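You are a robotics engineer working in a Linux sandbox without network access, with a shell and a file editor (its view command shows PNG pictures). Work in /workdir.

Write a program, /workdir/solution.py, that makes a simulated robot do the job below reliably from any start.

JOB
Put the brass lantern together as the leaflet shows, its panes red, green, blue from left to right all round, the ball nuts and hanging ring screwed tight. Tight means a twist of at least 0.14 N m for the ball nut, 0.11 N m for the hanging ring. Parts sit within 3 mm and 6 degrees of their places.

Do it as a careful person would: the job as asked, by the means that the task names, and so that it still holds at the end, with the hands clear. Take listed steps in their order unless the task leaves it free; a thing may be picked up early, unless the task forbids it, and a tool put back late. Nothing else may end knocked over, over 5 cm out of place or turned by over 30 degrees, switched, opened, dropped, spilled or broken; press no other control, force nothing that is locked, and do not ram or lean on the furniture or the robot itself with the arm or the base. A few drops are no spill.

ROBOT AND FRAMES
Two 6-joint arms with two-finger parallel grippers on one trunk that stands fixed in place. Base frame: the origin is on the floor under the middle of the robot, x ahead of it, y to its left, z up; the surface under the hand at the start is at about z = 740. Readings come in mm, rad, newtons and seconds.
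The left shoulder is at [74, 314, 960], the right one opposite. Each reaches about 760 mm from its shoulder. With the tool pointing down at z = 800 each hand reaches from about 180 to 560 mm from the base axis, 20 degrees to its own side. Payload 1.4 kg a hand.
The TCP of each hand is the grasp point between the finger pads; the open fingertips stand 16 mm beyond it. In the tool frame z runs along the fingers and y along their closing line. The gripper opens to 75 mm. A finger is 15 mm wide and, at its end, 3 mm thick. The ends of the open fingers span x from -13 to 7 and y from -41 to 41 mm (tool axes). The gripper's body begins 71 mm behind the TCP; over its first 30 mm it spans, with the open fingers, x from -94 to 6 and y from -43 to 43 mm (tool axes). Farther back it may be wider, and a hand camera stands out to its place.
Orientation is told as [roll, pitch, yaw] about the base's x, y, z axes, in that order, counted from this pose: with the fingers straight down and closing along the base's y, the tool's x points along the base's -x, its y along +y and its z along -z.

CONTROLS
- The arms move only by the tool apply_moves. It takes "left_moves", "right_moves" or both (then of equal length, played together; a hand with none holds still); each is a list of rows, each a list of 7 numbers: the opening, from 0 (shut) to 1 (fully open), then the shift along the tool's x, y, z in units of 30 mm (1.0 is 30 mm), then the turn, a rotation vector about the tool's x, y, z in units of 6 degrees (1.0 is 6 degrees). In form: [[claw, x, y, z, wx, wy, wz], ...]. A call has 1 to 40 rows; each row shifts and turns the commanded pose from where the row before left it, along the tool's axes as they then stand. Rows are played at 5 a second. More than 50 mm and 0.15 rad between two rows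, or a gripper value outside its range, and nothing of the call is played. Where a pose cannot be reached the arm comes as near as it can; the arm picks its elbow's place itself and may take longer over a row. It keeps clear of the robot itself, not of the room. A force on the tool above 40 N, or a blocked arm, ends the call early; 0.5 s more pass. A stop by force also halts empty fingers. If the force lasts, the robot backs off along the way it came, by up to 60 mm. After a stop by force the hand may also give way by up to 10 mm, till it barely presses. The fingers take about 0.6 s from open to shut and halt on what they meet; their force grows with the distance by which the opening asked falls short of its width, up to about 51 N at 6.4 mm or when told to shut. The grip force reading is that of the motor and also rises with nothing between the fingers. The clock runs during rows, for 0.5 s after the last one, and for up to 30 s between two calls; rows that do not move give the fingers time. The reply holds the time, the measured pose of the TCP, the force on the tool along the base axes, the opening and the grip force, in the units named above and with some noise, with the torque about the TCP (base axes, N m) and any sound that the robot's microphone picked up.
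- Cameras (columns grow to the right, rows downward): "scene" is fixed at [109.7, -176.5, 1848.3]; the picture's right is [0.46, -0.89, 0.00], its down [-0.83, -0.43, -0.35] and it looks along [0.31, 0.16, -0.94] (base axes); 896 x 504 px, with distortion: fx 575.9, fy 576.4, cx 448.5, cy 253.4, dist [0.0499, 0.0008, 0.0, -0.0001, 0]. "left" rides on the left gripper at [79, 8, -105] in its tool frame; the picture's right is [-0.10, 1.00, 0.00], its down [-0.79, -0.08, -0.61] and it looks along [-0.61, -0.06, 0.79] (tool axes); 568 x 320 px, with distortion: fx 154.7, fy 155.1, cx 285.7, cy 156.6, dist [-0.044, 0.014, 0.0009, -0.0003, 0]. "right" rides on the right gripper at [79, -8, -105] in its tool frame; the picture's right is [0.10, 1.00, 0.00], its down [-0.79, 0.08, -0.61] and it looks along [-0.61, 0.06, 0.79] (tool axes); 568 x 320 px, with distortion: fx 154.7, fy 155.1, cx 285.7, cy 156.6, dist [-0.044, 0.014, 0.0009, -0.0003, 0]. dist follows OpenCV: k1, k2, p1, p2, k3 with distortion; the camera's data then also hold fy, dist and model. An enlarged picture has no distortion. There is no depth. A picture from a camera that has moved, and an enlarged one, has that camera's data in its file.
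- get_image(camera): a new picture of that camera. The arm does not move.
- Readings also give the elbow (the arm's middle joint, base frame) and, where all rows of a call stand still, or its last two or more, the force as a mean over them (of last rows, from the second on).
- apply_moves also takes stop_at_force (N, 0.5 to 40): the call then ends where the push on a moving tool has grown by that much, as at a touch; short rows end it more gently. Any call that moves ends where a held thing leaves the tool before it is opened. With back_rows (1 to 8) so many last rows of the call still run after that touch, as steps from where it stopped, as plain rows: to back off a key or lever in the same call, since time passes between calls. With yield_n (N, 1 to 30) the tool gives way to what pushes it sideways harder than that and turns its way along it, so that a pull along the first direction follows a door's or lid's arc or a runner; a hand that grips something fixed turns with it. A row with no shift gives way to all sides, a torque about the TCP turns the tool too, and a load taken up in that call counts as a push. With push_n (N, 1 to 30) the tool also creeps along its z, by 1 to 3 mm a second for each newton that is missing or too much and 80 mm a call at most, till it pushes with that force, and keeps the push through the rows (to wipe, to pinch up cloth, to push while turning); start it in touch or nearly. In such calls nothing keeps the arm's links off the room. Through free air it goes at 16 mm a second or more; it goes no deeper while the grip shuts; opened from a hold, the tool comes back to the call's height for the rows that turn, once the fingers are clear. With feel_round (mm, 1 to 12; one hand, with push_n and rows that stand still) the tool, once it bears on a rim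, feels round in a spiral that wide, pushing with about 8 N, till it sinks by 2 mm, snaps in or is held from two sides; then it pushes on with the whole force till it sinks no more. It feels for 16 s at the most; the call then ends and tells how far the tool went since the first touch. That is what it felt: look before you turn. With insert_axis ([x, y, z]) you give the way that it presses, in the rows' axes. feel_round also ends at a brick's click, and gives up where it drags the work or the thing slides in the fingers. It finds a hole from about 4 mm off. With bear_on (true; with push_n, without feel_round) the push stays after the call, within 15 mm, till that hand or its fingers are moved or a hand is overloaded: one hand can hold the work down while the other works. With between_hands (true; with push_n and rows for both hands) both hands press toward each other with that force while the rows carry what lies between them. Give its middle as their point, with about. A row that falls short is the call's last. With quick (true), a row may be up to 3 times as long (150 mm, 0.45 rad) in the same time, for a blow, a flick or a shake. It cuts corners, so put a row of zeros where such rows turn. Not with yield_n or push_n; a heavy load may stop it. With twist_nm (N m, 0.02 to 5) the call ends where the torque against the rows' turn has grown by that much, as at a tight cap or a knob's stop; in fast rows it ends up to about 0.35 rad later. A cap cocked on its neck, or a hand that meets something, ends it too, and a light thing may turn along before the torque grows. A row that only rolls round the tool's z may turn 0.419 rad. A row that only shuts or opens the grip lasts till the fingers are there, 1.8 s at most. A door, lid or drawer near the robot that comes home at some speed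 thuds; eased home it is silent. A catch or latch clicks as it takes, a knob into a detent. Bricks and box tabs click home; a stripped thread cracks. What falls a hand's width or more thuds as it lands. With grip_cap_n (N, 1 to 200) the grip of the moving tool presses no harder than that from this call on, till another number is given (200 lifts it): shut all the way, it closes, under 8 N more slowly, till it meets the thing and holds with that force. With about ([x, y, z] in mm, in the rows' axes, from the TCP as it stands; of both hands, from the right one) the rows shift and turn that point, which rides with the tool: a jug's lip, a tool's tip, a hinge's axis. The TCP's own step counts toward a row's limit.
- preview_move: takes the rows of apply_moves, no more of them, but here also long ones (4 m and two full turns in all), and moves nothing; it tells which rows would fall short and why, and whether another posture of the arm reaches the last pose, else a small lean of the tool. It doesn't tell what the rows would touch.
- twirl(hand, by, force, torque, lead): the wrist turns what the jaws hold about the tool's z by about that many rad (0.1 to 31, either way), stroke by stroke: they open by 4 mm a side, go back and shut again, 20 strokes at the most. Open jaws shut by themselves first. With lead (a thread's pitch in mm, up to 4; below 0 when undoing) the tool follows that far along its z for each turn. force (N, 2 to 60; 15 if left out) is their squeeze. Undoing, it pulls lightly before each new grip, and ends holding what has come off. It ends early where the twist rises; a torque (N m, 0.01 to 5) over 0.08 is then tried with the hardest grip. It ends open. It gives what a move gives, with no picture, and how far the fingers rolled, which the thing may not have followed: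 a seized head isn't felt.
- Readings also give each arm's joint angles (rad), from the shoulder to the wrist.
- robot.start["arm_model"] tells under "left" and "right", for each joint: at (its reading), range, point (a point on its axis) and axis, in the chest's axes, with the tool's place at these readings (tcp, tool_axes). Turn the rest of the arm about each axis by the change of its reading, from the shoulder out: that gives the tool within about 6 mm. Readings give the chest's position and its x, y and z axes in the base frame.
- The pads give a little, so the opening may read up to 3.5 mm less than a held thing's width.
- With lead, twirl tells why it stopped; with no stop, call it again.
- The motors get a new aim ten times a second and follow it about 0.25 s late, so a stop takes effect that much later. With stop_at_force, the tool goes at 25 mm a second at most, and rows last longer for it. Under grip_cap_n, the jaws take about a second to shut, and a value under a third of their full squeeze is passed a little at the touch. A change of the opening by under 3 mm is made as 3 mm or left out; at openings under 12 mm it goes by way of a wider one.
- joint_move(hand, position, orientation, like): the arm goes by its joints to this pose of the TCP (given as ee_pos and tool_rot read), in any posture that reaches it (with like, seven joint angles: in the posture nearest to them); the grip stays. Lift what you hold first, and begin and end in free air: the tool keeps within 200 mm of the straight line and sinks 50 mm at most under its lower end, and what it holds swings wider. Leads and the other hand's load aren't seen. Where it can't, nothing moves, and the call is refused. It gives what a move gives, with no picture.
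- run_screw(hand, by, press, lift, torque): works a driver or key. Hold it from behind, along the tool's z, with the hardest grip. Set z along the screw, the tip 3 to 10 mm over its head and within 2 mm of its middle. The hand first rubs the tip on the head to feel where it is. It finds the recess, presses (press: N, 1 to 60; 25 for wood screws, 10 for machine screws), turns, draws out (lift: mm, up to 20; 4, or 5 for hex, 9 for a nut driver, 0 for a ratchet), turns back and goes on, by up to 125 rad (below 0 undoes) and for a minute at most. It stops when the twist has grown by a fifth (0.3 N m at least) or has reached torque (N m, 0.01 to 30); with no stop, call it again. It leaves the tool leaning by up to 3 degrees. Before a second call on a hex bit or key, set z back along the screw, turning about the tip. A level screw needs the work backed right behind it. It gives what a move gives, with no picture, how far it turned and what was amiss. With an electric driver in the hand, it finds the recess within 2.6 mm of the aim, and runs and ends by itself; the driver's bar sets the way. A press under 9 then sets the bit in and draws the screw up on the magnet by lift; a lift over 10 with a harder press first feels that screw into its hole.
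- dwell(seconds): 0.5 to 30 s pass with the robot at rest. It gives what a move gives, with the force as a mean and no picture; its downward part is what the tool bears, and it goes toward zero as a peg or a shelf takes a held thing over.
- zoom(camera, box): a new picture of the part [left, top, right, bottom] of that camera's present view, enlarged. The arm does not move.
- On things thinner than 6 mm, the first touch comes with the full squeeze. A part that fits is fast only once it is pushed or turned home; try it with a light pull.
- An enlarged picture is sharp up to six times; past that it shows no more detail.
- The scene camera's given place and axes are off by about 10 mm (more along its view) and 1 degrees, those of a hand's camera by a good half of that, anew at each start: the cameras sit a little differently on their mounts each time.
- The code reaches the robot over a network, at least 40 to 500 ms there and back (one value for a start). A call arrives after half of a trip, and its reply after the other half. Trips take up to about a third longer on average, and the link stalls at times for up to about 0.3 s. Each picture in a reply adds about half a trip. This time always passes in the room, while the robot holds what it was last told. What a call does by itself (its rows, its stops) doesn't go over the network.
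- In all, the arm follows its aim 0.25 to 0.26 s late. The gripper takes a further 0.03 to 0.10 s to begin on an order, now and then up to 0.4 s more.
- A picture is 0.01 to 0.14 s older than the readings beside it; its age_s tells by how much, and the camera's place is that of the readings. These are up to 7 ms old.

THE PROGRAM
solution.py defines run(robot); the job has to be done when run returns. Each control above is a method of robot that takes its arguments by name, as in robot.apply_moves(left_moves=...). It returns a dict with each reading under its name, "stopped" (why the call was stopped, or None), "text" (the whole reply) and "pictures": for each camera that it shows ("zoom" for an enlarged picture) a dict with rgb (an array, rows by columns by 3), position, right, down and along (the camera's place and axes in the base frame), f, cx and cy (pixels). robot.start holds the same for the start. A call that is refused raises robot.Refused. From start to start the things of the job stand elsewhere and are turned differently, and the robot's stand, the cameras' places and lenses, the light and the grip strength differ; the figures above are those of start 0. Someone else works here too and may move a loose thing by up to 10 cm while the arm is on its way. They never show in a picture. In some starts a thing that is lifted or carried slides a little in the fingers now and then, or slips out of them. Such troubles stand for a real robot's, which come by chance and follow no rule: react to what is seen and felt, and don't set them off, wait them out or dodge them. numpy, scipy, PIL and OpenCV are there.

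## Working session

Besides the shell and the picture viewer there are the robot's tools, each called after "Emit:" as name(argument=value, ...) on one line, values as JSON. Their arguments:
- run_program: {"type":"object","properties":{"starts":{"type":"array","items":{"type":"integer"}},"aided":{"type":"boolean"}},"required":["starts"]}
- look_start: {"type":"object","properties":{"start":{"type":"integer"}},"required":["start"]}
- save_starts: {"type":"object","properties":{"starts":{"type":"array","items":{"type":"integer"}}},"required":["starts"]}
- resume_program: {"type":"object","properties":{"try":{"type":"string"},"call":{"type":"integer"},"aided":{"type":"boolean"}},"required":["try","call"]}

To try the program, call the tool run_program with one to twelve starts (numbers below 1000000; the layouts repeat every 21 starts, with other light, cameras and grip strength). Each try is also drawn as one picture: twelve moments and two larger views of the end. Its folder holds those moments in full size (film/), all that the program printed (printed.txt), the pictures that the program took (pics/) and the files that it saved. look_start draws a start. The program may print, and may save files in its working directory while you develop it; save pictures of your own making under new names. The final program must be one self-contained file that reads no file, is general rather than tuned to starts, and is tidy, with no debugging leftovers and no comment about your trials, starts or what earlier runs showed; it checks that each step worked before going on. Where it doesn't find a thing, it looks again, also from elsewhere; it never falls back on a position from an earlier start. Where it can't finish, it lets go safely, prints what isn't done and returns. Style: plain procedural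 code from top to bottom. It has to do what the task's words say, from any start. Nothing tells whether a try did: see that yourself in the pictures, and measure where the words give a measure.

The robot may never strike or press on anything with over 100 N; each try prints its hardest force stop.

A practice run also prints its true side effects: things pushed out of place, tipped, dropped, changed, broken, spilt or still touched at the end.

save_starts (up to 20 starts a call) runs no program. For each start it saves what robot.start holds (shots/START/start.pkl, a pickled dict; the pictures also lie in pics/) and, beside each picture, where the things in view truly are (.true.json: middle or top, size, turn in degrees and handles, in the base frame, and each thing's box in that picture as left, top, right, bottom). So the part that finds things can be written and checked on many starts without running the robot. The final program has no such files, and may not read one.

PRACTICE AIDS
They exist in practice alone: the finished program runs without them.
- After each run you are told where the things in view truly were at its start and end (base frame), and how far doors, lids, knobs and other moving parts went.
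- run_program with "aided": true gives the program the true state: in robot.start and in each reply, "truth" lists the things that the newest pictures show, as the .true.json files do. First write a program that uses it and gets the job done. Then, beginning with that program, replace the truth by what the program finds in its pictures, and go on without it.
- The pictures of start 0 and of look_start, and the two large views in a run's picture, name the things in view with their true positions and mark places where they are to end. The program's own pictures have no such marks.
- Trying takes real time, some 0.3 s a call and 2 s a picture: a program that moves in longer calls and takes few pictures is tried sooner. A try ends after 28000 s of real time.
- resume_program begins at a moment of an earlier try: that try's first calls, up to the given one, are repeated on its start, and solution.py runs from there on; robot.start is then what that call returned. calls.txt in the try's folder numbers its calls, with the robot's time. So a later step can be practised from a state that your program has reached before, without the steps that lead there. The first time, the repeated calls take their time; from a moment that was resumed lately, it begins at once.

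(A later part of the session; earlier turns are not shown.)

```bash
cd /workdir/dev/src; cat 80_build.py 90_main.py
```

```text
# ---------------------------------------------------------------- setting the parts in

# How far over its seat a part first meets what guides it, how far down it then goes,
# and how far from its axis the guiding happens.
ENTRY = {'cup': (6, 0, 0), 'candle': (21, 0, 0), 'pane': (112, 0, 26), 'crown': (17, 0, 63),
         'dome': (8, 0, 40), 'nut': (9, 6, 0), 'ring': (9, 6, 0)}


def watch(hand, target, facing=None):
    """Brings this hand's camera to where it sees the target from the side, clear of where the other hand will go."""
    worker = tool_pose(other(hand))
    side = unit((shoulder(hand)[:3, 3] - target) * (1, 1, 0))
    if facing is not None:
        side = unit(side + np.copysign(1.2, side @ facing) * facing)
    swept = [drum(108, -200, -40, shift(z=-drop) @ worker) for drop in (0, 120)]
    return any(take_viewpoint(hand, target, distance, side + 0.45 * Z, spread, margin=15, keep_off=swept)
               for distance, spread in ((240, 0.3), (330, 0.6)))


def measure(hand, part, pose, target, turn=3 * DEG):
    """What is built so far and the part, fitted to what both cameras show round the target."""
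    kind, frame = part['kind'], job['frame']
    views = [snap(eye, target, max(SIZE[kind] + 20, 50)) for eye in (hand, other(hand))]
    model = moved(MODELS['dome'], parts_of('dome')[0]['seat']) if kind == 'ring' else lantern()
    base = body(model, frame['pose'], at(target), 2.0, (2.0 if kind == 'ring' else 0.5) * DEG)
    found = loose_body(kind, pose, 3.0, turn)
    fit(views, [base, found], (8, 6, 4, 3, 2, 1.4, 1, 1), [0.01, 1.5])
    if found['scores'][1] < 0.45 < base['score']:
        rival = search_near(views, part, pose, base)
        found = rival if rival['score'] > found['score'] + 0.06 else found
    if kind != 'ring' and base['score'] > 0.5:
        frame['pose'] = on_table(*base['pose'][:2, 3], heading_of(base['pose'][:3, 0]))
    return base, found


def search_near(views, part, pose, base):
    """The part's fit when it has slid or turned too far for its edges to be caught directly."""
    kind, rivals = part['kind'], []
    pivot, axis = (pose, Z) if kind == 'ring' else (tool_pose(views[0]['hand']), Y)
    for angle in np.array([0, -10, 10, -20, 20]) * DEG:
        turned = pivot @ spin(axis, angle) @ inv(pivot) @ pose
        turned = at(shift_to_edges(views[1], MODELS[kind], turned, 14)) @ turned
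        rivals.append(loose_body(kind, turned, 5.0, 5 * DEG))
        fit(views, [dict(base), rivals[-1]], (6, 4, 3, 2, 1.4, 1), [0.01, 1.5])
    return max(rivals, key=lambda rival: rival['score'])


def steer(hand, part, seat, heights):
    """Brings the held part over its seat, down through the heights. Gives the seat's pose as this arm sees it, or None."""
    kind, heights, tries = part['kind'], list(heights), 0
    place = job['frame']['pose'] @ seat
    while tries < 6:
        target = (place @ shift(z=heights[0] + (20 if kind == 'pane' else 0)))[:3, 3]
        base, found = measure(hand, part, held_pose(hand), target)
        if not holds(hand, part) or min(base['score'], found['scores'][1]) < 0.38:
            return None
        if kind == 'cup':
            found['pose'][:3, :3] = held_pose(hand)[:3, :3]
        if kind != 'cup' or found['scores'][0] > 0.42:
            part['grip'] = inv(found['pose']) @ tool_pose(hand)
        place, tries = base['pose'] @ seat, tries + 1
        error = untwist(inv(base['pose'] @ hover(kind, seat, heights[0])) @ held_pose(hand))
        miss = np.hypot(norm(error[:2]), ENTRY[kind][2] * error[5]) + 12 * norm(error[3:5])
        if len(heights) == 1 and abs(error[2]) < 2.5 and miss < 0.65 + 0.25 * tries:
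            return place
        if len(heights) > 1 and miss < 3:
            heights, tries = heights[1:], 0
        gain = np.clip(1.2 - 0.2 * tries, 0.6, 1)
        goal = between(held_pose(hand), base['pose'] @ hover(kind, seat, heights[0]), [gain])[0]
        take_up_slack(hand)
        glide(hand, goal @ part['grip'], pace=0.2)
    return place if len(heights) == 1 and miss < 3.5 else None


def height_over(hand, place):
    return (inv(place) @ held_pose(hand))[2, 3]


def enter(hand, part, place):
    """Dabs the part onto its place, each time a little elsewhere, until it goes in."""
    entry, end, _ = ENTRY[part['kind']]
    take_up_slack(hand)
    top, down = goal_pose(hand), shift(z=entry - 8 - height_over(hand, place))
    for attempt in range(7):
        aside = spin(Z, 2.4 * attempt) @ shift(0.5 * attempt ** 0.5) @ spin(Z, -2.4 * attempt) @ top
        glide(hand, *[aside, aside][:2 * attempt], down @ aside, pace=0.1)
        if height_over(hand, place) < max(entry - 3.5, end + 1):
            return True
    glide(hand, top)
    return False


def lower(hand, part, place):
    """Lowers a part that has entered, a little at a time. Tells whether it is far enough down to be let go."""
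    end = ENTRY[part['kind']][1]
    for _ in range(8):
        height = height_over(hand, place)
        if height < end + 3:
            return True
        step = min(height - end + 1, 40 if height > 45 else 25)
        take_up_slack(hand)
        glide(hand, shift(z=-step) @ goal_pose(hand), pace=0.17)
        if height - height_over(hand, place) < step - 3:
            if height_over(hand, place) < end + (20 if part['kind'] == 'pane' else 5):
                return True
            glide(hand, shift(z=step - height + height_over(hand, place)) @ goal_pose(hand))
    return False


def rise_to(hand, place, height):
    glide(hand, shift(z=height - height_over(hand, place)) @ goal_pose(hand), pace=0.2)


def bring_over(hand, part, seat):
    """Carries the held part to just above the frame. Gives the best way round for it, or None."""
    kind, seats = part['kind'], seats_like(part['kind'], seat)
    costs = seat_costs(hand, part, seats, part['grip'][None])[0]
    if costs.min() == np.inf:
        costs = seat_costs(hand, part, seats, part['grip'][None], -12)[0]
    seat = seats[varied(part, costs).argmin()]
    over = job['frame']['pose'] @ hover(kind, seat, STAGES[kind][0])
    park(other(hand))
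    if costs.min() == np.inf or not travel(hand, shift(z=4) @ over @ part['grip']):
        return None
    take_up_slack(hand)
    glide(hand, over @ part['grip'], pace=0.15)
    target = over[:3, 3] - Z * STAGES[kind][0] / 4
    return seat if watch(other(hand), target, over[:3, 1] if kind == 'pane' else None) else None


def release(hand, part, seat, place, tight):
    """Lets go of the part and checks it. Takes it again if it lies just beside its seat."""
    kind, tool, believed = part['kind'], goal_pose(hand), held_pose(hand)
    if kind == 'ring':
        seat = seat @ spin(Z, yaw_over(hand, place))
    let_go(hand, 75 if kind == 'ring' else part['width'] + 12, Z * {'cup': 110, 'candle': 85, 'ring': 8}.get(kind, 35))
    if tight:
        part['seat'] = seat
        return True
    pose = job['frame']['pose'] @ seat
    base, found = measure(hand, part, pose, (pose @ shift(z=HEIGHT[kind] / 2))[:3, 3], 1 * DEG)
    part['pose'], error = found['pose'], untwist(inv(base['pose'] @ seat) @ found['pose'])
    if found['score'] < 0.35:
        return False
    if abs(error[2]) < 3 and abs(error[1]) < 4 and abs(error[0]) < 7 and norm(error[3:5]) < 5 * DEG:
        part['seat'] = seat
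    elif kind not in TIGHT and norm(error[:2]) < 10 and norm(error[3:5]) < 12 * DEG:
        tool = at((found['pose'] - believed)[:3, 3]) @ tool
        glide(hand, shift(z=20) @ tool, tool, pace=0.2)
        if not shut_on(hand, part):
            let_go(hand, part['width'] + 12, Z * 60)
    return 'seat' in part


def set_in(hand, part, seat):
    """Sets the held part in. Tells whether it sits; if not, the hand may still hold it."""
    kind, heights = part['kind'], STAGES[part['kind']]
    seat = bring_over(hand, part, seat)
    if seat is None:
        return False
    for _ in range(4):
        place = steer(hand, part, seat, heights)
        if place is None:
            break
        if enter(hand, part, place) and lower(hand, part, place):
            tight = kind in TIGHT and screw(hand, part, seat, place)
            if release(hand, part, seat, place, tight):
                if kind in TIGHT and not tight:
                    raise RuntimeError('the %s is on, but did not get tight' % kind)
                return True
        if not still_holds(hand):
            return False
        heights = STAGES[kind][-2 if kind == 'cup' else -1:]
        rise_to(hand, place, heights[0])
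    if still_holds(hand):
        rise_to(hand, job['frame']['pose'] @ seat, STAGES[kind][0] + 4)
    return False


def install(part, seat):
    """Picks the part and sets it in, as often as it takes."""
    hand = 'left' if part['kind'] in ('pane', 'nut', 'ring') else 'right'
    for _ in range(8):
        park(other(hand))
        locate(hand, part)
        if pick_for(hand, part, seat) is None:
            stand_up(hand, part)
        for attempt in range(3):
            if still_holds(hand) and holds(hand, part):
                if attempt:
                    follow_frame(other(hand), 2)
                if set_in(hand, part, seat):
                    return
                part['tries'] = part.get('tries', 0) + 1
        set_aside(hand)
    raise RuntimeError('the %s could not be set in' % part['kind'])


# ---------------------------------------------------------------- screwing

# The twist to give, well over what counts as tight, and what the wrist's own friction adds to its reading.
TIGHT = {'nut': 0.25, 'ring': 0.21}
WRIST_DRAG = 0.06


def sweep(hand, place):
    """The yaw about the place's axis at which a stroke can begin, and how far the hand can turn from there."""
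    yaws = around(120)
    q = joints_for(hand, place @ screw_grip(yaws, 4))
    order = np.argsort(-SIDE[hand] * q[:, 5])
    run = max(np.split(order, np.flatnonzero(leeway(q[order]) < 0.01)), key=len)[1:]
    return yaws[run[0]], (len(run) - 1) * yaws[1]


def yaw_over(hand, place, near=0.0):
    return near + heading_of((inv(place @ spin(Z, near)) @ tool_pose(hand) @ DOWN)[:3, 0])


def roll(hand, place, start, end, height, **options):
    """Turns the hand about the place's axis from one yaw to the other."""
    count = int(abs(end - start) / 0.33) + 2
    speeds = np.minimum(np.minimum(np.arange(count) + 1, count - np.arange(count)) / 2, 1)
    yaws = start + (end - start) * np.cumsum(speeds) / speeds.sum()
    return play(hand, list(joints_for(hand, place @ screw_grip(yaws, height))), quick=True, **options)


def twist_felt(hand):
    return job['readings'][hand + '_moment'][2] - WRIST_DRAG


def tighten(hand, kind, place, yaw, last):
    """Turns on in small steps with a hard grip. Gives the greatest twist felt."""
    set_fingers(hand, 0, grip_cap_n=60)
    felt = 0.0
    for step, end in enumerate(np.arange(yaw - 0.05, last, -0.05)[:14]):
        roll(hand, place, end + 0.05, end, -0.5)
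        felt = max(felt, twist_felt(hand))
        if felt > TIGHT[kind] or (step > 5 and felt < 0.07):
            break
    return felt


def screw(hand, part, seat, place):
    """Screws the part down stroke by stroke, and tightens it. Tells whether it is tight."""
    kind, height = part['kind'], ENTRY[part['kind']][1]
    first, span = sweep(hand, place)
    stride = min(span - 0.5, PI) if kind == 'ring' else span - 0.4
    set_fingers(hand, 0, grip_cap_n=30)
    for stroke in range(24):
        start = yaw_over(hand, place, first - span / 2)
        free = start < first - stride or roll(hand, place, start, first - stride, height - 1.5, twist_nm=0.1)
        yaw = yaw_over(hand, place, first - span / 2)
        height = max(height - (start - yaw) / (2 * PI), 0)
        if height < 1.5 and (not free or twist_felt(hand) > 0.08):
            if tighten(hand, kind, place, yaw, first - span) > 0.8 * TIGHT[kind]:
                return True
            yaw = yaw_over(hand, place, first - span / 2)
        set_fingers(hand, 54 if kind == 'ring' else 31)
        again = first if kind == 'nut' else yaw + PI if yaw + PI < first + 0.2 else yaw
        roll(hand, place, yaw, min(again, first), height)
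        if stroke % 4 == 0 or height < 1:
            pose = place @ shift(z=height) @ spin(Z, again)
            base, found = measure(hand, part, pose, pose[:3, 3])
            offset = (inv(base['pose'] @ seat) @ found['pose'])[:3, 3]
            if min(base['score'], found['score']) > 0.3 and norm(offset[:2]) < 3:
                place, height = base['pose'] @ seat, max(offset[2], 0)
            settle(hand, place @ screw_grip(min(again, first), height))
        set_fingers(hand, 0, grip_cap_n=30)
        if not holds(hand, part):
            return False
    return False


# ---------------------------------------------------------------- the job

def install_next(kind, seat, colour=None):
    """Sets in the loose part of that kind that is easiest to get at."""
    loose = [part for part in parts_of(kind, colour) if 'seat' not in part]
    part = min(loose, key=lambda part: norm(middle_of(part) - shoulder('left')[:3, 3]))
    install(part, seat)


def get_ready():
    find_frame()
    follow_frame('left', 7)
    park('left')
    if not sight_frame('right', 7):
        follow_frame('right', 7)
    park('right')
    find_parts([{'kind': kind, 'colour': colour} for kind, colour in PARTS])
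    map_room()
    fetch_frame()


def fit_panes():
    """The three panes at the back first, then those in front; seen from outside they run red, green, blue."""
    back = 2 * np.argmax((job['frame']['pose'] @ SIDES[1::2])[:, 0, 0])
    for index, colour in enumerate(('blue', 'red', 'green') * 2):
        install_next('pane', SIDES[(back + index) % 6] @ shift(SLOT, 0, FLOOR) @ spin(Z, PI / 2), colour)


def assemble():
    install_next('cup', shift(z=FLOOR))
    install_next('candle', shift(z=FLOOR + 3))
    fit_panes()
    install_next('crown', shift(z=POST_TOP))
    for stud in STUDS:
        install_next('nut', stud @ shift(z=POST_TOP + 8))
    install_next('dome', shift(z=POST_TOP))
    install_next('ring', within_reach('left', shift(z=POST_TOP + 86)))


def run(robot):
    set_up(robot)
    try:
        get_ready()
        assemble()
        print('The lantern is put together.')
    except (RuntimeError, robot.Refused) as trouble:
        built = [part['kind'] for part in job['parts'] if 'seat' in part]
        left = [kind for index, (kind, _) in enumerate(PARTS) if [k for k, _ in PARTS[:index]].count(kind) >= built.count(kind)]
        print('Stopped: %s. Not built in: %s.' % (trouble, ', '.join(left) or 'nothing'))
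    for hand in SIDE:
        try:
            set_aside(hand)
            park(hand)
        except (RuntimeError, robot.Refused) as trouble:
            print('The %s hand could not be cleared: %s.' % (hand, trouble))
```

```bash
cd /workdir/dev/src; cat 50_vision.py
```

```text
# ---------------------------------------------------------------- pictures

def camera_pose(hand, q, errors=None):
    errors = arms[hand]['errors'] if errors is None else errors
    return true_links(hand, q, errors)[2] @ arms[hand]['mount'] @ twist(errors[12:])


def lens_of(picture):
    return np.array([[picture['f'], 0, picture['cx']], [0, picture.get('fy') or picture['f'], picture['cy']], [0, 0, 1]])


def project(lens, local):
    return local[..., :2] / np.maximum(local[..., 2:], 1e-3) * np.diag(lens)[:2] + lens[:2, 2]


def tints_of(rgb):
    """Log ratios of red to green and of green to blue."""
    logs = np.log(cv2.GaussianBlur(rgb.astype(np.float32), (0, 0), 1.0) + 6)
    return logs[..., :2] - logs[..., 1:]


def above(values, level):
    return np.clip((values - level) / 0.16 + 0.5, 0, 1)


def make_view(hand, picture):
    """A picture made ready for fitting: its edge features, colour masks and what the grippers hide."""
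    logs = np.log(cv2.GaussianBlur(picture['rgb'].astype(np.float32), (0, 0), 0.7) + 25)
    tints = tints_of(picture['rgb']) - arms[hand]['wood']
    red, yellow = tints[..., 0], tints[..., 1]
    masks = {'brass': above(yellow, 0.2) * above(red, -0.15) * above(yellow - 0.6 * red, 0),
             'pink': above(red, 0.12) * above(-yellow, 0.26),
             'red': above(red - 0.3 * yellow, 0.12) * above(0.5 * red - yellow, -0.08) * above(yellow, -0.36),
             'green': above(0.5 * yellow - red, 0.16) * above(yellow, -0.3) * above(-red, 0.1),
             'blue': above(0.7 * red - yellow, 0.32) * above(-red, -0.12)}
    blinds = []
    for owner in SIDE:
        tool, half = tool_pose(owner), gap(owner) / 2
        finger = FINGER_BLIND['faces'] + Y * half
        faces = np.concatenate([finger, finger[:, ::-1] * (1, -1, 1), BODY_BLIND['faces']])
        blinds.append(apply(tool, faces))
    q = read_joints(hand)
    view = {'hand': hand, 'q': q, 'camera': camera_pose(hand, q), 'lens': lens_of(picture), 'tints': tints,
            'features': 2 * logs - logs.mean(2, keepdims=True), 'blinds': np.concatenate(blinds)}
    seen = 1 - cover(view, view['blinds'])
    view['masks'] = {name: ((mask - 0.5) * seen).astype(np.float32) for name, mask in masks.items()}
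    return view


def cover(view, faces):
    """Mask of the pixels that the faces cover."""
    mask = np.zeros(view['tints'].shape[:2], np.uint8)
    local = apply(inv(view['camera']), faces)
    for corners in project(view['lens'], local[local[..., 2].min(1) > 10]):
        cv2.fillConvexPoly(mask, corners.round().astype(np.int32), 1)
    return mask


def snap(hand, target, radius):
    """An enlarged view that holds a ball of this radius round the target."""
    whole = arms[hand]['picture']
    size = np.array(whole['rgb'].shape[1::-1], float)
    local = apply(inv(camera_pose(hand, read_joints(hand))), [target])
    middle = cv2.projectPoints(local, np.zeros(3), np.zeros(3), lens_of(whole), np.array(whole['dist'], float))[0].ravel()
    half = size * np.clip(whole['f'] * radius * norm(local) / local[0, 2] ** 2 / size[1], 1 / 12, 0.49)
    middle = np.clip(middle, half, size - half)
    reply = call('zoom', camera=hand, box=np.r_[middle - half, middle + half].tolist())
    return make_view(hand, reply['pictures']['zoom'])


def pointing(direction):
    """Turn(s) that take z into the direction."""
    return spin(unit(np.cross(Z, direction)), np.arccos(np.clip(direction[..., 2], -1, 1)))


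def take_viewpoint(hand, target, distance, side, spread=0.35, unlike=(), margin=20.0, ignore=(), keep_off=()):
    """Moves the camera to about that distance and side of the target, with the fingers out of the way."""
    random, count = job['random'], 2500
    sides = unit(unit(np.asarray(side, float)) + random.normal(size=(count, 3)) * spread)
    distances = distance * random.uniform(0.9, 1.35, count)
    rays = unit(np.c_[random.uniform(-0.38, -0.24, count), random.uniform(-0.4, 0.4, count), np.ones(count)])
    eyes = target + sides * distances[:, None]
    tools = at(eyes) @ pointing(-sides) @ spin(Z, random.uniform(-PI, PI, count)) @ inv(pointing(rays))
    tools = tools @ at(-arms[hand]['mount'][:3, 3])
    q = joints_for(hand, tools)
    costs = norm(sides - unit(np.asarray(side, float)), axis=1) * 0.5 / spread + 2 * distances / distance
    costs += 0.4 * abs(q - arms[hand]['goal']).max(1)
    if len(unlike):
        costs -= 3 * norm((q[:, None] - unlike) * (1, 1, 1, 1, 1, 0.6), axis=2).min(1)
    sight = target + sides[:, None] * np.linspace(25, 0.7 * distance, 7)[:, None]
    costs += np.clip(15 - distance_to(obstacles(hand, ignore), sight).min(1), 0, 25) / 10
    blocks = np.array([*obstacles(hand), *keep_off])
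    crowded = distance_to(blocks, apply(tools, [(0, 0, 0), (85, 0, -118), (-44, 0, -110)])).min(1) < margin + 20
    best = np.argsort(costs + 100 * (leeway(q) < 0) + 10 * crowded)[:300]
    tools, q = tools[best], q[best]
    costs = costs[best] + penalties(hand, tools[:, None], gap(hand), blocks, margin, margin + 10, load=load_points(hand))
    for _ in range(4):
        if costs.min() < np.inf and travel(hand, tools[costs.argmin()]):
            return True
        costs += 3 * (norm(q - q[costs.argmin()], axis=1) < 0.5)
    return False


# ---------------------------------------------------------------- fitting models to pictures

def hidden(points, faces):
    """Which points lie behind one of the faces; both are given in the camera's axes."""
    volume = (faces[:, 0] * np.cross(faces[:, 1], faces[:, 2])).sum(1)
    facing = (volume < -1e-6) & (faces[..., 2].max(1) > 0)
    faces, volume = faces[facing], volume[facing, None]
    points = (points - 0.6 * unit(points)).astype(np.float32)
    a, b, c = (points @ (np.cross(faces[:, k - 1], faces[:, k]) / volume).T.astype(np.float32) for k in range(3))
    return ((np.minimum(np.minimum(a, b), c) > 0) & (a + b + c > 1)).any(1)


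def outline(model, pose, spacing, creases=True):
    """Points along the edges that the model shows at this pose in the camera's axes, and their directions."""
    facing = (model['normals'] * (inv(pose)[:3, 3] - model['edges'][:, :1])).sum(2) > 0
    edges = apply(pose, model['edges'][(facing[:, 0] != facing[:, 1]) | (model['sharp'] & facing.all(1) & creases)])
    spans = edges[:, 1] - edges[:, 0]
    marks = np.r_[0, np.cumsum(norm(np.cross(spans, unit(edges[:, 0])), axis=1) + 1e-9)]
    spots = np.arange(spacing / 2, marks[-1], spacing)
    index = np.searchsorted(marks, spots, 'right') - 1
    shares = (spots - marks[index]) / np.diff(marks)[index]
    return edges[index, 0] + spans[index] * shares[:, None], spans[index]


def sample(image, pixels):
    pixels = pixels.astype(np.float32)
    return cv2.remap(image, pixels[..., 0], pixels[..., 1], cv2.INTER_LINEAR)


def probes(view, part, pose, inset):
    """Points of the part's body, points just inside its silhouette and points just outside, in its own axes."""
    model, local = GLASS if part['kind'] == 'pane' else MODELS[part['kind']], inv(view['camera']) @ pose
    points, spans = outline(model, local, SIZE[part['kind']] / 9, creases=False)
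    steps = inset * unit(np.cross(points, spans))
    faces = apply(local, model['faces'])
    left, right = hidden(9 * (points + steps), faces), hidden(9 * (points - steps), faces)
    steps *= np.where(left, 1, -1)[:, None]
    beyond = 2.2 if part['kind'] == 'pane' else 1
    inner, outer = (apply(inv(local), (points + share * steps)[left != right]) for share in (1, -beyond))
    middles = model['faces'].mean(1)
    areas = np.cumsum(norm(np.cross(*np.diff(model['faces'], axis=1).swapaxes(0, 1)), axis=1))
    return middles[np.searchsorted(areas, np.linspace(0.02, 0.98, 16) * areas[-1])], inner, outer


def mask_mean(view, part, poses, points):
    pixels = project(view['lens'], apply(inv(view['camera']) @ poses, points))
    return sample(view['masks'][part['colour']], pixels).mean(-1) if len(points) else np.zeros(len(poses))


def contrast(view, part, poses, points):
    """How well the part's silhouette at each of the poses matches its colour in the picture, up to 1."""
    body, inner, outer = (mask_mean(view, part, poses, each) for each in points)
    return 0.4 * body + 0.7 * inner - 0.9 * outer


def scan(view, part, middle, reach, rests, step=4.0):
    """Tries the resting poses all over a disc of the table; gives the likely poses, the best first."""
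    x, y = combos(*[np.arange(-reach, reach + 1, step)] * 2)
    places = at(np.c_[x + middle[0], y + middle[1], 0 * x][np.hypot(x, y) <= reach])
    found, scores = [np.zeros((0, 4, 4))], [[]]
    for rest in rests:
        points = probes(view, part, shift(middle[0], middle[1]) @ rest, 2.5)
        poses = places[mask_mean(view, part, places, apply(rest, points[0])) > 0.15] @ rest
        if len(poses):
            score = contrast(view, part, poses, points)
            best = np.argsort(-score)[:40]
            found.append(poses[best])
            scores.append(score[best])
    return np.concatenate(found)[np.argsort(-np.concatenate(scores))]


def climb(views, part, pose, spread, rounds=7):
    """Improves the silhouette's match by ever finer random steps about the part's middle."""
    middle, score = shift(z=HEIGHT[part['kind']] / 2), 0.0
    for stage in range(rounds):
        if stage % 3 == 0:
            points = [probes(view, part, pose, 2.5 - 0.2 * stage) for view in views]
        steps = job['random'].normal(size=(200, 6)) * spread * 0.7 ** stage
        steps[0] = 0
        pivot = at((pose @ middle)[:3, 3])
        poses = pivot @ twist(steps) @ inv(pivot) @ pose
        scores = np.mean([contrast(view, part, poses, each) for view, each in zip(views, points)], 0)
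        pose, score = pivot @ twist(steps[np.argsort(-scores)[:8]].mean(0)) @ inv(pivot) @ pose, scores.max()
    return pose, score


def edge_samples(view, camera, model, pose, faces, width):
    """Visible points on the model's edges, how a push moves them across, and the picture's edges near them."""
    lens, local = view['lens'], inv(camera) @ pose
    points, spans = outline(model, local, 5 * norm(local[:3, 3]) / lens[0, 0])
    pixels = project(lens, points)
    keep = (pixels > 4).all(1) & (pixels < np.array(view['tints'].shape[1::-1]) - 5).all(1) & (points[:, 2] > 20)
    keep[keep] = ~hidden(points[keep], faces)
    points, pixels = points[keep], pixels[keep]
    if not keep.any():
        return np.zeros((0, 3)), np.zeros((0, 3)), np.zeros((0, 1)), np.zeros((0, 1))
    planes = np.cross(points, spans[keep])
    planes /= norm(planes[:, :2], axis=1, keepdims=True) + 1e-9
    across, steps = planes[:, None, :2], np.arange(-width - 2, width + 3)[:, None]
    profile = np.mean([sample(view['features'], pixels[:, None] + across * steps + along * across[..., ::-1] * (1, -1))
                       for along in (-1.5, 0, 1.5)], 0)
    slope = norm(profile[:, 2:] - profile[:, :-2], axis=2)
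    before, here, after = slope[:, :-2], slope[:, 1:-1], slope[:, 2:]
    peaks = (here > before) & (here >= after) & (here > 0.05)
    offsets = steps[2:-2, 0] + peaks * 0.5 * (before - after) / np.minimum(before - 2 * here + after, -1e-6)
    pushes = planes * lens[0, 0] / points[:, 2:] @ camera[:3, :3].T
    return apply(camera, points), pushes, offsets, peaks * here ** 2 / (here ** 2 + 0.04)


def shift_to_edges(view, model, pose, reach):
    """The shift across the line of sight, up to reach, that lays most of the model's edges on the picture's."""
    camera = view['camera']
    width = int(1.5 * reach * view['lens'][0, 0] / norm((pose - camera)[:3, 3])) + 3
    faces = apply(inv(camera), np.concatenate([apply(pose, model['faces']), view['blinds']]))
    _, pushes, _, weights = edge_samples(view, camera, model, pose, faces, width)
    if len(pushes) < 10:
        return np.zeros(3)
    x, y = combos(*[np.linspace(-reach, reach, 41)] * 2)
    shifts = np.c_[x, y] @ camera[:3, :2].T
    columns = np.clip((pushes @ shifts.T).round().astype(int) + width, 0, 2 * width)
    votes = np.take_along_axis(cv2.GaussianBlur(weights, (9, 1), 1.5), columns, 1).sum(0)
    return shifts[(votes * (1 - 0.1 * (np.hypot(x, y) / reach) ** 2)).argmax()]


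def body(model, pose, pivot, slack, turn):
    """Something to fit: it may shift by about slack and turn by about turn, in the axes of the pivot."""
    return {'model': model, 'pose': pose, 'pivot': pivot, 'sigma': np.r_[slack * np.ones(3), turn * np.ones(3)]}


def fit(views, bodies, blurs=(3, 2, 1.4, 1), shakes=None):
    """Lays the bodies' edges on those in all views. Moves the bodies, and notes how well each is borne out."""
    shakes = shakes or [0.5] * len(views)
    nodes = bodies + [body(None, view['camera'], view['camera'], shake, shake * 0.2 * DEG) for view, shake in zip(views, shakes)]
    prior = np.concatenate([node['sigma'] for node in nodes]) ** -2.0
    state = np.zeros((len(nodes), 6))
    for blur in blurs:
        poses = [node['pivot'] @ twist(six) @ inv(node['pivot']) @ node['pose'] for node, six in zip(nodes, state)]
        solids = np.concatenate([apply(pose, each['model']['faces']) for each, pose in zip(bodies, poses)])
        terms = []
        for eye, view in enumerate(views, len(bodies)):
            faces = np.concatenate([apply(inv(poses[eye]), solids), apply(inv(view['camera']), view['blinds'])])
            for index, each in enumerate(bodies):
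                points, pushes, offsets, weights = edge_samples(view, poses[eye], each['model'], poses[index], faces, int(3 * blur) + 2)
                slopes = np.zeros((len(points), len(nodes), 6))
                for node, sign in ((index, 1), (eye, -1)):
                    pivot = nodes[node]['pivot'] @ at(state[node, :3])
                    local = sign * pushes @ pivot[:3, :3]
                    slopes[:, node] = np.c_[local, np.cross(apply(inv(pivot), points), local)]
                terms.append((index, slopes.reshape(len(points), state.size), offsets, weights))
        step = np.zeros(state.size)
        for _ in range(6):
            normal, pull, support = np.diag(prior), -prior * (state.ravel() + step), [[] for _ in bodies]
            for index, slopes, offsets, weights in terms:
                misses = offsets - (slopes @ step)[:, None]
                shares = weights * np.exp(-0.5 * (misses / blur) ** 2)
                shares /= shares.sum(1, keepdims=True) + 0.25
                normal += slopes.T @ (slopes * shares.sum(1, keepdims=True)) / (2 * blur ** 2)
                pull += slopes.T @ (shares * misses).sum(1) / (2 * blur ** 2)
                support[index].append(shares.sum(1))
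            step += np.linalg.solve(normal, pull)
        state += step.reshape(-1, 6)
    for each, six, values in zip(bodies, state, support):
        each['pose'] = each['pivot'] @ twist(six) @ inv(each['pivot']) @ each['pose']
        each['score'] = sum(map(sum, values)) / (sum(map(len, values)) + 10)
        each['scores'] = [sum(value) / (len(value) + 10) for value in values]


def loose_body(kind, pose, slack=4.0, turn=5 * DEG):
    turns = turn * np.array([1, 1, 0.001 if kind in ROUND else 1])
    return body(MODELS[kind], pose, pose @ shift(z=HEIGHT[kind] / 2), slack, turns)


def with_holes_right(views, kind, pose):
    """Of the two turns that a hexagon allows, the one in which the studs or their holes show in the pictures."""
    marks, support = MARKS[kind], []
    for turned in (pose, pose @ CORNERS[1]):
        values = []
        for view in views:
            faces = apply(inv(view['camera']), np.concatenate([apply(turned, MODELS[kind]['faces']), view['blinds']]))
            _, _, offsets, weights = edge_samples(view, view['camera'], marks, turned, faces, 4)
            values.extend((weights * (abs(offsets) < 2.5)).max(1))
        support.append(sum(values) / (len(values) + 5))
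    return pose @ CORNERS[int(support[1] > support[0])]
```

```bash
cd /workdir/dev/src; cat 60_find.py; cat ../log.py ../e10.py ../e12.py ../dog.py ../mk.sh
```

```text
# ---------------------------------------------------------------- calibrating the arms on the frame

ERROR_SIZES = np.r_[np.array([1.5, 1.5, 1.5, 4, 2, 1.5]) * DEG, 12, 12, 6, np.array([0.5, 0.5, 0.3]) * DEG,
                    5, 5, 5, [0.5 * DEG] * 3]
FRAME_MIDDLE = shift(z=80)


def on_table(x, y, yaw):
    return shift(x, y, TABLE) @ spin(Z, yaw)


def middle_of(part):
    return (pose_of(part) @ shift(z=HEIGHT[part['kind']] / 2))[:3, 3]


def calibrate():
    """Finds the errors of both arms, and the frame's places, that explain all sightings of the frame."""
    sightings = job['sightings']

    def misfit(values):
        errors, places = values[:36].reshape(2, 18), values[36:].reshape(-1, 3)
        misses = [errors.ravel()]
        for hand, own in zip(SIDE, errors * ERROR_SIZES):
            if sightings[hand]:
                q, seen, stage = (np.array(column) for column in zip(*sightings[hand]))
                miss = inv(on_table(*places[stage].T) @ FRAME_MIDDLE) @ camera_pose(hand, q, own) @ seen @ FRAME_MIDDLE
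                misses.append((untwist(miss) / np.repeat([0.7, 0.15 * DEG], 3)).ravel())
        return np.concatenate(misses)

    guess = np.r_[np.ravel([arms[hand]['errors'] / ERROR_SIZES for hand in SIDE]), np.ravel(job['places'])]
    values = least_squares(misfit, guess, loss='soft_l1', f_scale=2, x_scale='jac', max_nfev=25).x
    for hand, own in zip(SIDE, values[:36].reshape(2, 18)):
        arms[hand]['errors'] = own * ERROR_SIZES
    job['places'] = list(values[36:].reshape(-1, 3))
    job['frame']['pose'] = on_table(*job['places'][-1])


def lantern():
    """The model of the frame with all that is built into it."""
    return joined(MODELS['frame'], *[moved(MODELS[part['kind']], part['seat']) for part in job['parts'] if 'seat' in part])


def match_frame(view, middle, reach, yaws):
    """The frame's pose as this view alone shows it, or None."""
    best = None
    poses = scan(view, job['frame'], middle, reach, on_table(0, 0, yaws), step=5.0)
    for pose in poses[:30:10]:
        pose, _ = climb([view], job['frame'], pose, np.r_[5, 5, 5, [2.5 * DEG] * 3], rounds=9)
        found = body(lantern(), pose, pose @ FRAME_MIDDLE, 10.0, 5 * DEG)
        fit([view], [found], shakes=[0.01])
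        if best is None or found['score'] > best['score']:
            best = found
        if best['score'] > 0.52:
            break
    return best['pose'] if best and best['score'] > 0.42 else None


def find_frame():
    """Looks over the table with either hand until the frame shows."""
    for hand, x, y in (('left', 490, 0), ('right', 490, 0), ('left', 350, 150), ('right', 450, -250), ('left', 490, 250)) * 2:
        spot = np.array([x, y, TABLE + 60])
        if arms[hand]['part'] is None and take_viewpoint(hand, spot, 380, (-0.5, 0.4 * SIDE[hand], 0.8), margin=40):
            pose = match_frame(snap(hand, spot, 230), spot, 220, around(48)[:8])
            if pose is not None:
                before = job['frame'].get('pose', pose)
                pose = max(pose @ CORNERS, key=lambda turned: turned[:3, 0] @ before[:3, 0])
                job['frame']['pose'], job['studs known'] = pose, False
                job['parts'][:1] = [job['frame']]
                return
        park(hand)
    raise RuntimeError('the frame was not found')


def sight_frame(hand, count):
    """Takes views of the frame from postures that differ as much as they can, and calibrates on them."""
    frame, sightings, views = job['frame'], job['sightings'][hand], []
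    for _ in range(count + 4):
        if len(views) == count:
            break
        middle, known = middle_of(frame), len(sightings) >= 3
        side = unit(shoulder(hand)[:3, 3] - middle) + Z * 0.6
        if not take_viewpoint(hand, middle, 280, side, 0.6, [q for q, _, _ in sightings], 25 if known else 40, [frame]):
            continue
        view = snap(hand, middle, 105 if known and views else 135)
        yaw = heading_of(frame['pose'][:3, 0])
        reach, yaws = (20, np.arange(-2, 3) * 4 * DEG) if known and views else (90, np.arange(-4, 4) * 7.5 * DEG)
        pose = match_frame(view, middle, reach, yaw + yaws)
        if pose is not None:
            sightings.append((view['q'], inv(view['camera']) @ pose, len(job['places']) - 1))
            views.append(view)
            calibrate()
    if len(views) < max(count - 2, 1):
        return False
    for view, (_, seen, _) in zip(views, sightings[-len(views):]):
        set_camera(view, frame['pose'] @ inv(seen))
    if not job['studs known']:
        turned = with_holes_right(views, 'frame', frame['pose'])
        job['places'][-1][2], job['studs known'] = heading_of(turned[:3, 0]), True
        frame['pose'] = turned
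    del sightings[-len(views):]
    for view in views:
        set_camera(view, camera_pose(hand, view['q']))
        found = body(lantern(), frame['pose'], frame['pose'] @ FRAME_MIDDLE, 4.0, 5 * DEG)
        fit([view], [found], shakes=[0.01])
        sightings.append((view['q'], inv(view['camera']) @ found['pose'], len(job['places']) - 1))
    calibrate()
    return True


def set_camera(view, camera):
    view.update(camera=camera, blinds=apply(camera @ inv(view['camera']), view['blinds']))


def park(hand):
    travel(hand, shift(260, 420 * SIDE[hand], 975) @ DOWN)


def set_up(robot):
    job.update(robot=robot, readings=robot.start, parts=[], places=[], sightings={hand: [] for hand in SIDE},
               frame={'kind': 'frame', 'colour': 'brass'}, random=np.random.default_rng(0),
               room=[block(400, 900, 0, 900, shift(570)), block(200, 900, 0, 1100, shift(850))])
    job['studs known'] = False
    for hand in SIDE:
        picture = robot.start['pictures'][hand]
        camera = at(picture['position'])
        camera[:3, :3] = Rotation.from_matrix(np.c_[picture['right'], picture['down'], picture['along']]).as_matrix()
        x, y = combos(np.linspace(220, 380, 15), np.linspace(100, 500, 25) * SIDE[hand])
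        pixels = project(lens_of(picture), apply(inv(camera), np.c_[x, y, 0 * x + TABLE]))
        wood = np.median(sample(tints_of(picture['rgb']), pixels[None])[0], axis=0)
        arms[hand] = {'errors': np.zeros(18), 'mount': inv(read_pose(hand)) @ camera, 'picture': picture,
                      'wood': wood, 'opening': 75.0, 'part': None}
        restart(hand)


# ---------------------------------------------------------------- finding the loose parts

PARTS = ([('crown', 'brass'), ('dome', 'brass'), ('cup', 'brass'), ('candle', 'pink')]
         + [('pane', colour) for colour in ('red', 'green', 'blue')] * 2 + [('ring', 'brass')] + [('nut', 'brass')] * 3)
# The ways a part may rest: its tilt in degrees, its roll about its own axis, the headings to try, its lowest point.
RESTS = {
    'crown': [(0, 0, around(36)[:6], 14)],
    'dome': [(0, 0, around(24)[:4], 5)],
    'cup': [(0, 0, [0], 5)],
    'candle': [(0, 0, [0], 4), (90, 0, around(16), 4)],
    'pane': [(0, 0, around(24)[:12], 8)],
    'ring': [(0, 0, around(16)[:8], 4), (102, 90, around(24), 3), (95, 65, around(24), 1), (95, 115, around(24), 1)],
    'nut': [(0, 0, [0], 4), (88, 0, around(16), 4), (112, 0, around(16), 3)],
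}
WOBBLE = {'pane': (1, 1, 5), 'crown': (2, 2, 4), 'nut': (10, 10, 10), 'ring': (10, 10, 10)}


def grounded(kind, poses, level):
    """The poses, with the part's middle over the origin and its lowest point at that level."""
    corners = apply(poses, MODELS[kind]['faces'].reshape(-1, 3))
    middles = apply(poses, [Z * HEIGHT[kind] / 2])[..., 0, :]
    return shift(-middles[..., 0], -middles[..., 1], level - corners[..., 2].min(-1)) @ poses


def rests_of(kind):
    return [grounded(kind, spin(Z, headings) @ spin(Y, tilt * DEG) @ spin(Z, roll * DEG), TABLE + level)
            for tilt, roll, headings, level in RESTS[kind]]


def mask_out(views, part):
    """Takes the pixels of a known part out of the search for others."""
    for view in views:
        seen = 1 - cv2.dilate(cover(view, apply(pose_of(part), MODELS[part['kind']]['faces'])), np.ones((3, 3)))
        for mask in view['masks'].values():
            mask *= seen


def in_sight(view, part, pose):
    """The share of the part that lies in the picture and is not masked out."""
    points = MODELS[part['kind']]['faces'].mean(1)
    pixels = project(view['lens'], apply(inv(view['camera']) @ pose, points))
    return (sample(view['masks'][part['colour']], pixels[None]) != 0).mean()


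def rating(views, part, pose):
    """The part's contrast at this pose, over the views that show it; and those views."""
    shares = [in_sight(view, part, pose) for view in views]
    showing = [view for view, share in zip(views, shares) if share > 0.5]
    total = sum(contrast(view, part, pose[None], probes(view, part, pose, 2.5))[0] for view in showing)
    return total / (sum(share for share in shares if share > 0.5) + 0.3 * (len(views) > 2) + 1e-3), showing


def match(views, part, spots, reach, least):
    """Looks near the spots, one for each view, for the part with at least that rating. Gives its fitted body, or None."""
    kind, step = part['kind'], 4.0 if reach > 30 else 2.0
    guesses = [(*rating(views, part, pose), pose) for rests in rests_of(kind) for view, spot in zip(views, spots)
               for pose in distinct(scan(view, part, spot, reach, rests, step), kind, 3)]
    climbed = [(least, [], None)]
    for score, showing, pose in sorted(guesses, key=lambda guess: -guess[0])[:10]:
        if showing and score > climbed[0][0] - 0.4:
            pose, _ = climb(showing, part, pose, np.r_[3, 3, 3, np.array(WOBBLE.get(kind, (4, 4, 6))) * DEG])
            climbed = sorted(climbed + [(*rating(views, part, pose), pose)], key=lambda guess: -guess[0])
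    fitted = []
    for score, showing, pose in climbed[:4]:
        if showing and score > max(climbed[0][0] - 0.15, least):
            found = resting_body(kind, pose, 4.0, 5 * DEG)
            fit(showing, [found], (5, 3, 2, 1.4, 1, 1), [1.0] * len(showing))
            fitted.append((found['score'] + 0.5 * score, found))
    return max(fitted, key=lambda each: each[0], default=(0, None))[1]


def resting_body(kind, pose, slack, turn):
    """A loose part to fit. The foot of a standing pane is hidden in its holder."""
    found = loose_body(kind, pose, slack, turn)
    if kind == 'pane' and tilt_of(pose) < 0.3:
        upper = MODELS[kind]['edges'][..., 2].max(1) > 5
        found['model'] = {key: value if key == 'faces' else value[upper] for key, value in MODELS[kind].items()}
    return found


def distinct(poses, kind, count):
    """The first poses that are not merely small shifts of earlier ones."""
    kept = []
    ends = apply(poses, [(0, 0, 0), (0, 0, HEIGHT[kind])])
    for _ in range(count):
        if len(poses):
            kept.append(poses[0])
            far = norm(ends - ends[0], axis=2).max(1) > 14
            poses, ends = poses[far], ends[far]
    return kept


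def survey(spots, side, parts, least):
    """Looks at the spots from that side and searches the pictures for the parts. Gives those not found."""
    views, seen = [], []
    for spot in spots:
        hand = 'left' if spot[1] > -30 else 'right'
        if arms[hand]['part'] is None and take_viewpoint(hand, spot, 350, side, 0.2):
            views.append(snap(hand, spot, 125))
            seen.append(spot)
    job['parts'] = [known for known in job['parts'] if not any(known is part for part in parts)]
    for known in job['parts']:
        mask_out(views, known)
    missing = []
    for part in parts:
        found = match(views, part, seen, 190, least)
        if found and found['score'] > 0.4:
            part['pose'] = found['pose']
            job['parts'].append(part)
            mask_out(views, part)
        else:
            missing.append(part)
    return missing


def find_parts(missing):
    """Searches the whole table, row by row and ever less strictly."""
    for x, slope, least in ((490, 1.7, 0.45), (560, 1, 0.42), (380, 6, 0.38), (270, 6, 0.35), (490, 1.2, 0.25)):
        if missing:
            missing = survey([np.array([x, y, TABLE + 30]) for y in range(-520, 561, 135)], (-1, 0, slope), missing, least)
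    if missing:
        raise RuntimeError('not found: ' + ', '.join(part['kind'] for part in missing))


def map_room():
    """Replaces the unknown space over the table by the rack's holders, the leaflet and what lies behind."""
    panes = [part['pose'] for part in job['parts'] if part['kind'] == 'pane']
    x, y = np.median(panes, axis=0)[:2, 3]
    leaflet = shift(x + 115, y - 550, TABLE) @ spin(Y, 22 * DEG) @ shift(100)
    job.update(holders=panes, table_edge=x - 325,
               room=[block(100, 300, 0, 330, leaflet), block(200, 900, 0, 1100, shift(x + 470))]
               + [block(23, 12, 0, 20, pose) for pose in panes])


def others_masked(view, part):
    for known in job['parts']:
        if known is not part and not any(known is arm['part'] for arm in arms.values()):
            mask_out([view], known)
    return view


def look_at(hand, part, reach):
    """Views from two sides of what lies within reach of the part's place."""
    middle, size, views = middle_of(part), SIZE[part['kind']], []
    toward = unit((shoulder(hand)[:3, 3] - middle) * (1, 1, 0))
    if part['kind'] == 'pane' and tilt_of(part['pose']) < 0.3:
        toward = part['pose'][:3, 1] * np.copysign(1, toward @ part['pose'][:3, 1])
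    for turn in np.array([-1, 1]) * job['random'].uniform(0.6, 0.85):
        side = spin(Z, turn)[:3, :3] @ toward + 1.1 * Z
        if take_viewpoint(hand, middle, 165 + size + 0.7 * reach, side, 0.2, ignore=[part]):
            views.append(others_masked(snap(hand, middle, size + min(reach, 130)), part))
    return views


def locate(hand, part):
    """Measures the part from two sides, searching for it if it has moved."""
    for attempt, reach in enumerate((25, 130, 25, 200, 25, 0, 25, 25)):
        if not reach:
            find_parts([part])
            continue
        views = look_at(hand, part, reach)
        found = match(views, part, [middle_of(part)] * 2, reach, 0.45 - 0.025 * attempt)
        if found:
            part['pose'] = found['pose']
            if reach == 25 and found['score'] > 0.45:
                return
    raise RuntimeError('the %s could not be measured' % part['kind'])



# ---- logging wrappers
DEV['fits'] = []; DEV['lag'] = []; DEV['start'] = int(_os2.getcwd().split('start')[-1].split('_')[0]) if 'start' in _os2.getcwd() else -1
def _wrap(name, after):
    f = globals()[name]
    def g(*a, **k):
        r = f(*a, **k)
        try: after(r, *a, **k)
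        except Exception as e: print('log error', name, repr(e))
        return r
    globals()[name] = g
def _n(v): return ' '.join('%.1f' % x for x in v)
def _s(v): return '/'.join('%d' % (100 * x) for x in np.ravel(v))
_fit = fit
def fit(views, bodies, *a, **k):
    before = [{x: b[x] for x in ('pose', 'pivot', 'sigma')} for b in bodies]
    _fit(views, bodies, *a, **k)
    kinds = [next((n for n, m in MODELS.items() if m['faces'] is b['model']['faces']), 'lantern') for b in bodies]
    DEV['fits'].append(dict(by=_sy._getframe(1).f_code.co_name, ids=[v['id'] for v in views], kinds=kinds, before=before, after=[b['pose'] for b in bodies],
        scores=[b['score'] for b in bodies], each=[b['scores'] for b in bodies], seats=[(p['kind'], p['seat']) for p in job['parts'] if 'seat' in p], args=(a, k)))
_wrap('match', lambda r, *a: DEV.update(match=r))
_wrap('measure', lambda r, *a: DEV.setdefault('ms', []).append((DEV['calls'] - 1, r[0], dict(r[1], pose=r[1]['pose'].copy()), DEV['fits'][-1]['by'] == 'search_near')))
_locate = locate
def locate(h, p):
    c = DEV['calls']; b = middle_of(p); _locate(h, p)
    say('located', p['kind'], _n(middle_of(p)), 't%.0f' % (tilt_of(p['pose']) / DEG), 'off %.0f' % norm(middle_of(p) - b), _s(DEV['match']['scores']), 'SEARCHED' if DEV['calls'] - c > 5 else '')
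_wrap('grasp', lambda r, h, p, g, w: say('grasp' if r else 'GRASP FAILED', h[0], p['kind'], 'gap %.1f' % gap(h), _s(DEV['fits'][-1]['scores']), 'nudge', _n(DEV['nudge']), 'fit', _n(six(inv(DEV['fits'][-1]['before'][0]['pose']) @ DEV['fits'][-1]['after'][0])), 'p%.0f' % (180 - tilt_of(tool_pose(h)) / DEG)))
_wrap('shift_to_edges', lambda r, *a: DEV.update(nudge=r))
_wrap('put_down', lambda r, h, rest: say('put down', r, show(rest)))
_wrap('pull_frame', lambda r, s: say('pulled', s.round(), show(job['frame']['pose'])))
def _ms(seat):
    for c, b, f, s in DEV.pop('ms', []): print('    ', c, _n(six(inv(b['pose'] @ seat) @ f['pose'])), '|', _s(b['scores'] + f['scores']), 'WIDE' if s else '')
def _rel(r, h, p, seat, place, *a): say('SEATED' if r else 'NOT SEATED', p['kind']); _ms(seat)
_wrap('release', _rel)
for _m in ('travel', 'take_viewpoint', 'lift', 'set_in', 'sight_frame', 'glide'):
    _wrap(_m, lambda r, *a, _m=_m, **k: r or say('failed:', _m, a[0], 'from', _sy._getframe(2).f_code.co_name))
_steer = steer
def steer(hand, part, seat, heights):
    g = part['grip']; r = _steer(hand, part, seat, heights)
    say('steer', 'grip change', _n(six(g @ inv(part['grip']))), '' if r is not None else 'FAILED'); _ms(seat)
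    return r
_install = install
def install(part, seat):
    DEV['n'] += 1; checkpoint('%d%s' % (DEV['n'], part['kind'])); _install(part, seat); save_views()
_height_over = height_over; DEV['hs'] = []
def height_over(hand, place):
    h = _height_over(hand, place); e = six(inv(place) @ held_pose(hand)).round(1)
    if not DEV['hs'] or DEV['hs'][-1][0] != DEV['calls']: DEV['hs'].append((DEV['calls'], '%.1f(%.1f %.1f F%.0f)' % (h, e[0], e[1], job['readings'][hand + '_wrist_force'][2])))
    return h
def _hs(name):
    def f(r, *a):
        if name == 'lower' or not r: say(name, r, ' '.join(x[1] for x in DEV['hs'])); DEV['hs'].clear()
    return f
_wrap('enter', _hs('enter')); _wrap('lower', _hs('lower'))
_wrap('tighten', lambda r, h, *a: say('tighten %.2f' % r, ' '.join(DEV.pop('tw', []))))
def _sc(r, h, p, seat, place): say('screw', r, ' '.join(DEV.pop('tw', []))); _ms(seat)
_wrap('screw', _sc)
_wrap('roll', lambda r, h, p, a, b, z, **k: b < a and DEV.setdefault('tw', []).append(('%.1f/' % z if z != -0.5 else '') + '%d%s' % (100 * twist_felt(h), '' if r else '!')))
_lead = lead
def lead(h, q, f):
    DEV.setdefault('dr', []).append('F%s W%s' % (f.round().astype(int).tolist(), np.round(job['readings'][h + '_wrist_force']).astype(int).tolist())); return _lead(h, q, f)
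_drag = drag
def drag(h, step):
    s = tool_pose(h); _drag(h, step); say('drag', step.round(), 'went', (tool_pose(h) - s)[:3, 3].round(), 'turn', six(inv(s) @ tool_pose(h))[3:].round(), ' '.join(DEV.pop('dr')).replace(' ', '').replace('F', ' F'))
_run = run; _get_ready = get_ready
def get_ready():
    _get_ready()
    for h in SIDE: print(h, _n(np.degrees(arms[h]['errors'][:6])), '|', _n(arms[h]['errors'][6:9]), '|', _n(arms[h]['errors'][12:15]))
def run(robot):
    try: _run(robot)
    finally:
        say('end'); save_views(); print(' ' * 2400 + '.')
_tight2 = tighten
def tighten(hand, kind, place, yaw, last):
    r = _tight2(hand, kind, place, yaw, last)
    if DEV['start'] in (46, 48, 50, 51) and r > .8 * TIGHT[kind]:
        y0 = yaw_over(hand, place, yaw); out = []; z = None
        for k in range(12):
            play(hand, list(joints_for(hand, place @ screw_grip(np.array([y0 + .025 * k]), -0.5))))
            out.append('%d:%d' % (1000 * (yaw_over(hand, place, yaw) - y0), 100 * job['readings'][hand + '_moment'][2]))
        say('UNDO', kind, ' '.join(out)); r = _tight2(hand, kind, place, yaw_over(hand, place, yaw), last)
    return r
import threading as _th, os as _os, signal as _sg, sys as _sys, faulthandler as _fh
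_LIMIT=LIMIT
def _bark(*a): raise TimeoutError('watchdog')
try:
    _sg.signal(_sg.SIGALRM,_bark);_sg.alarm(_LIMIT)
except Exception as _e: print('no alarm',_e)
_fh.dump_traceback_later(_LIMIT+40,exit=True,file=open('hang.txt','w'))
#!/bin/bash
# mk.sh LIMIT extra.py : development build
cd /workdir/dev; cat src/*.py tools.py > lib.py
[ -n "$2" ] && (echo LIMIT=$1; cat dog.py lib.py ${@:2}) > ../solution.py; python3 -m py_compile lib.py ../solution.py
```

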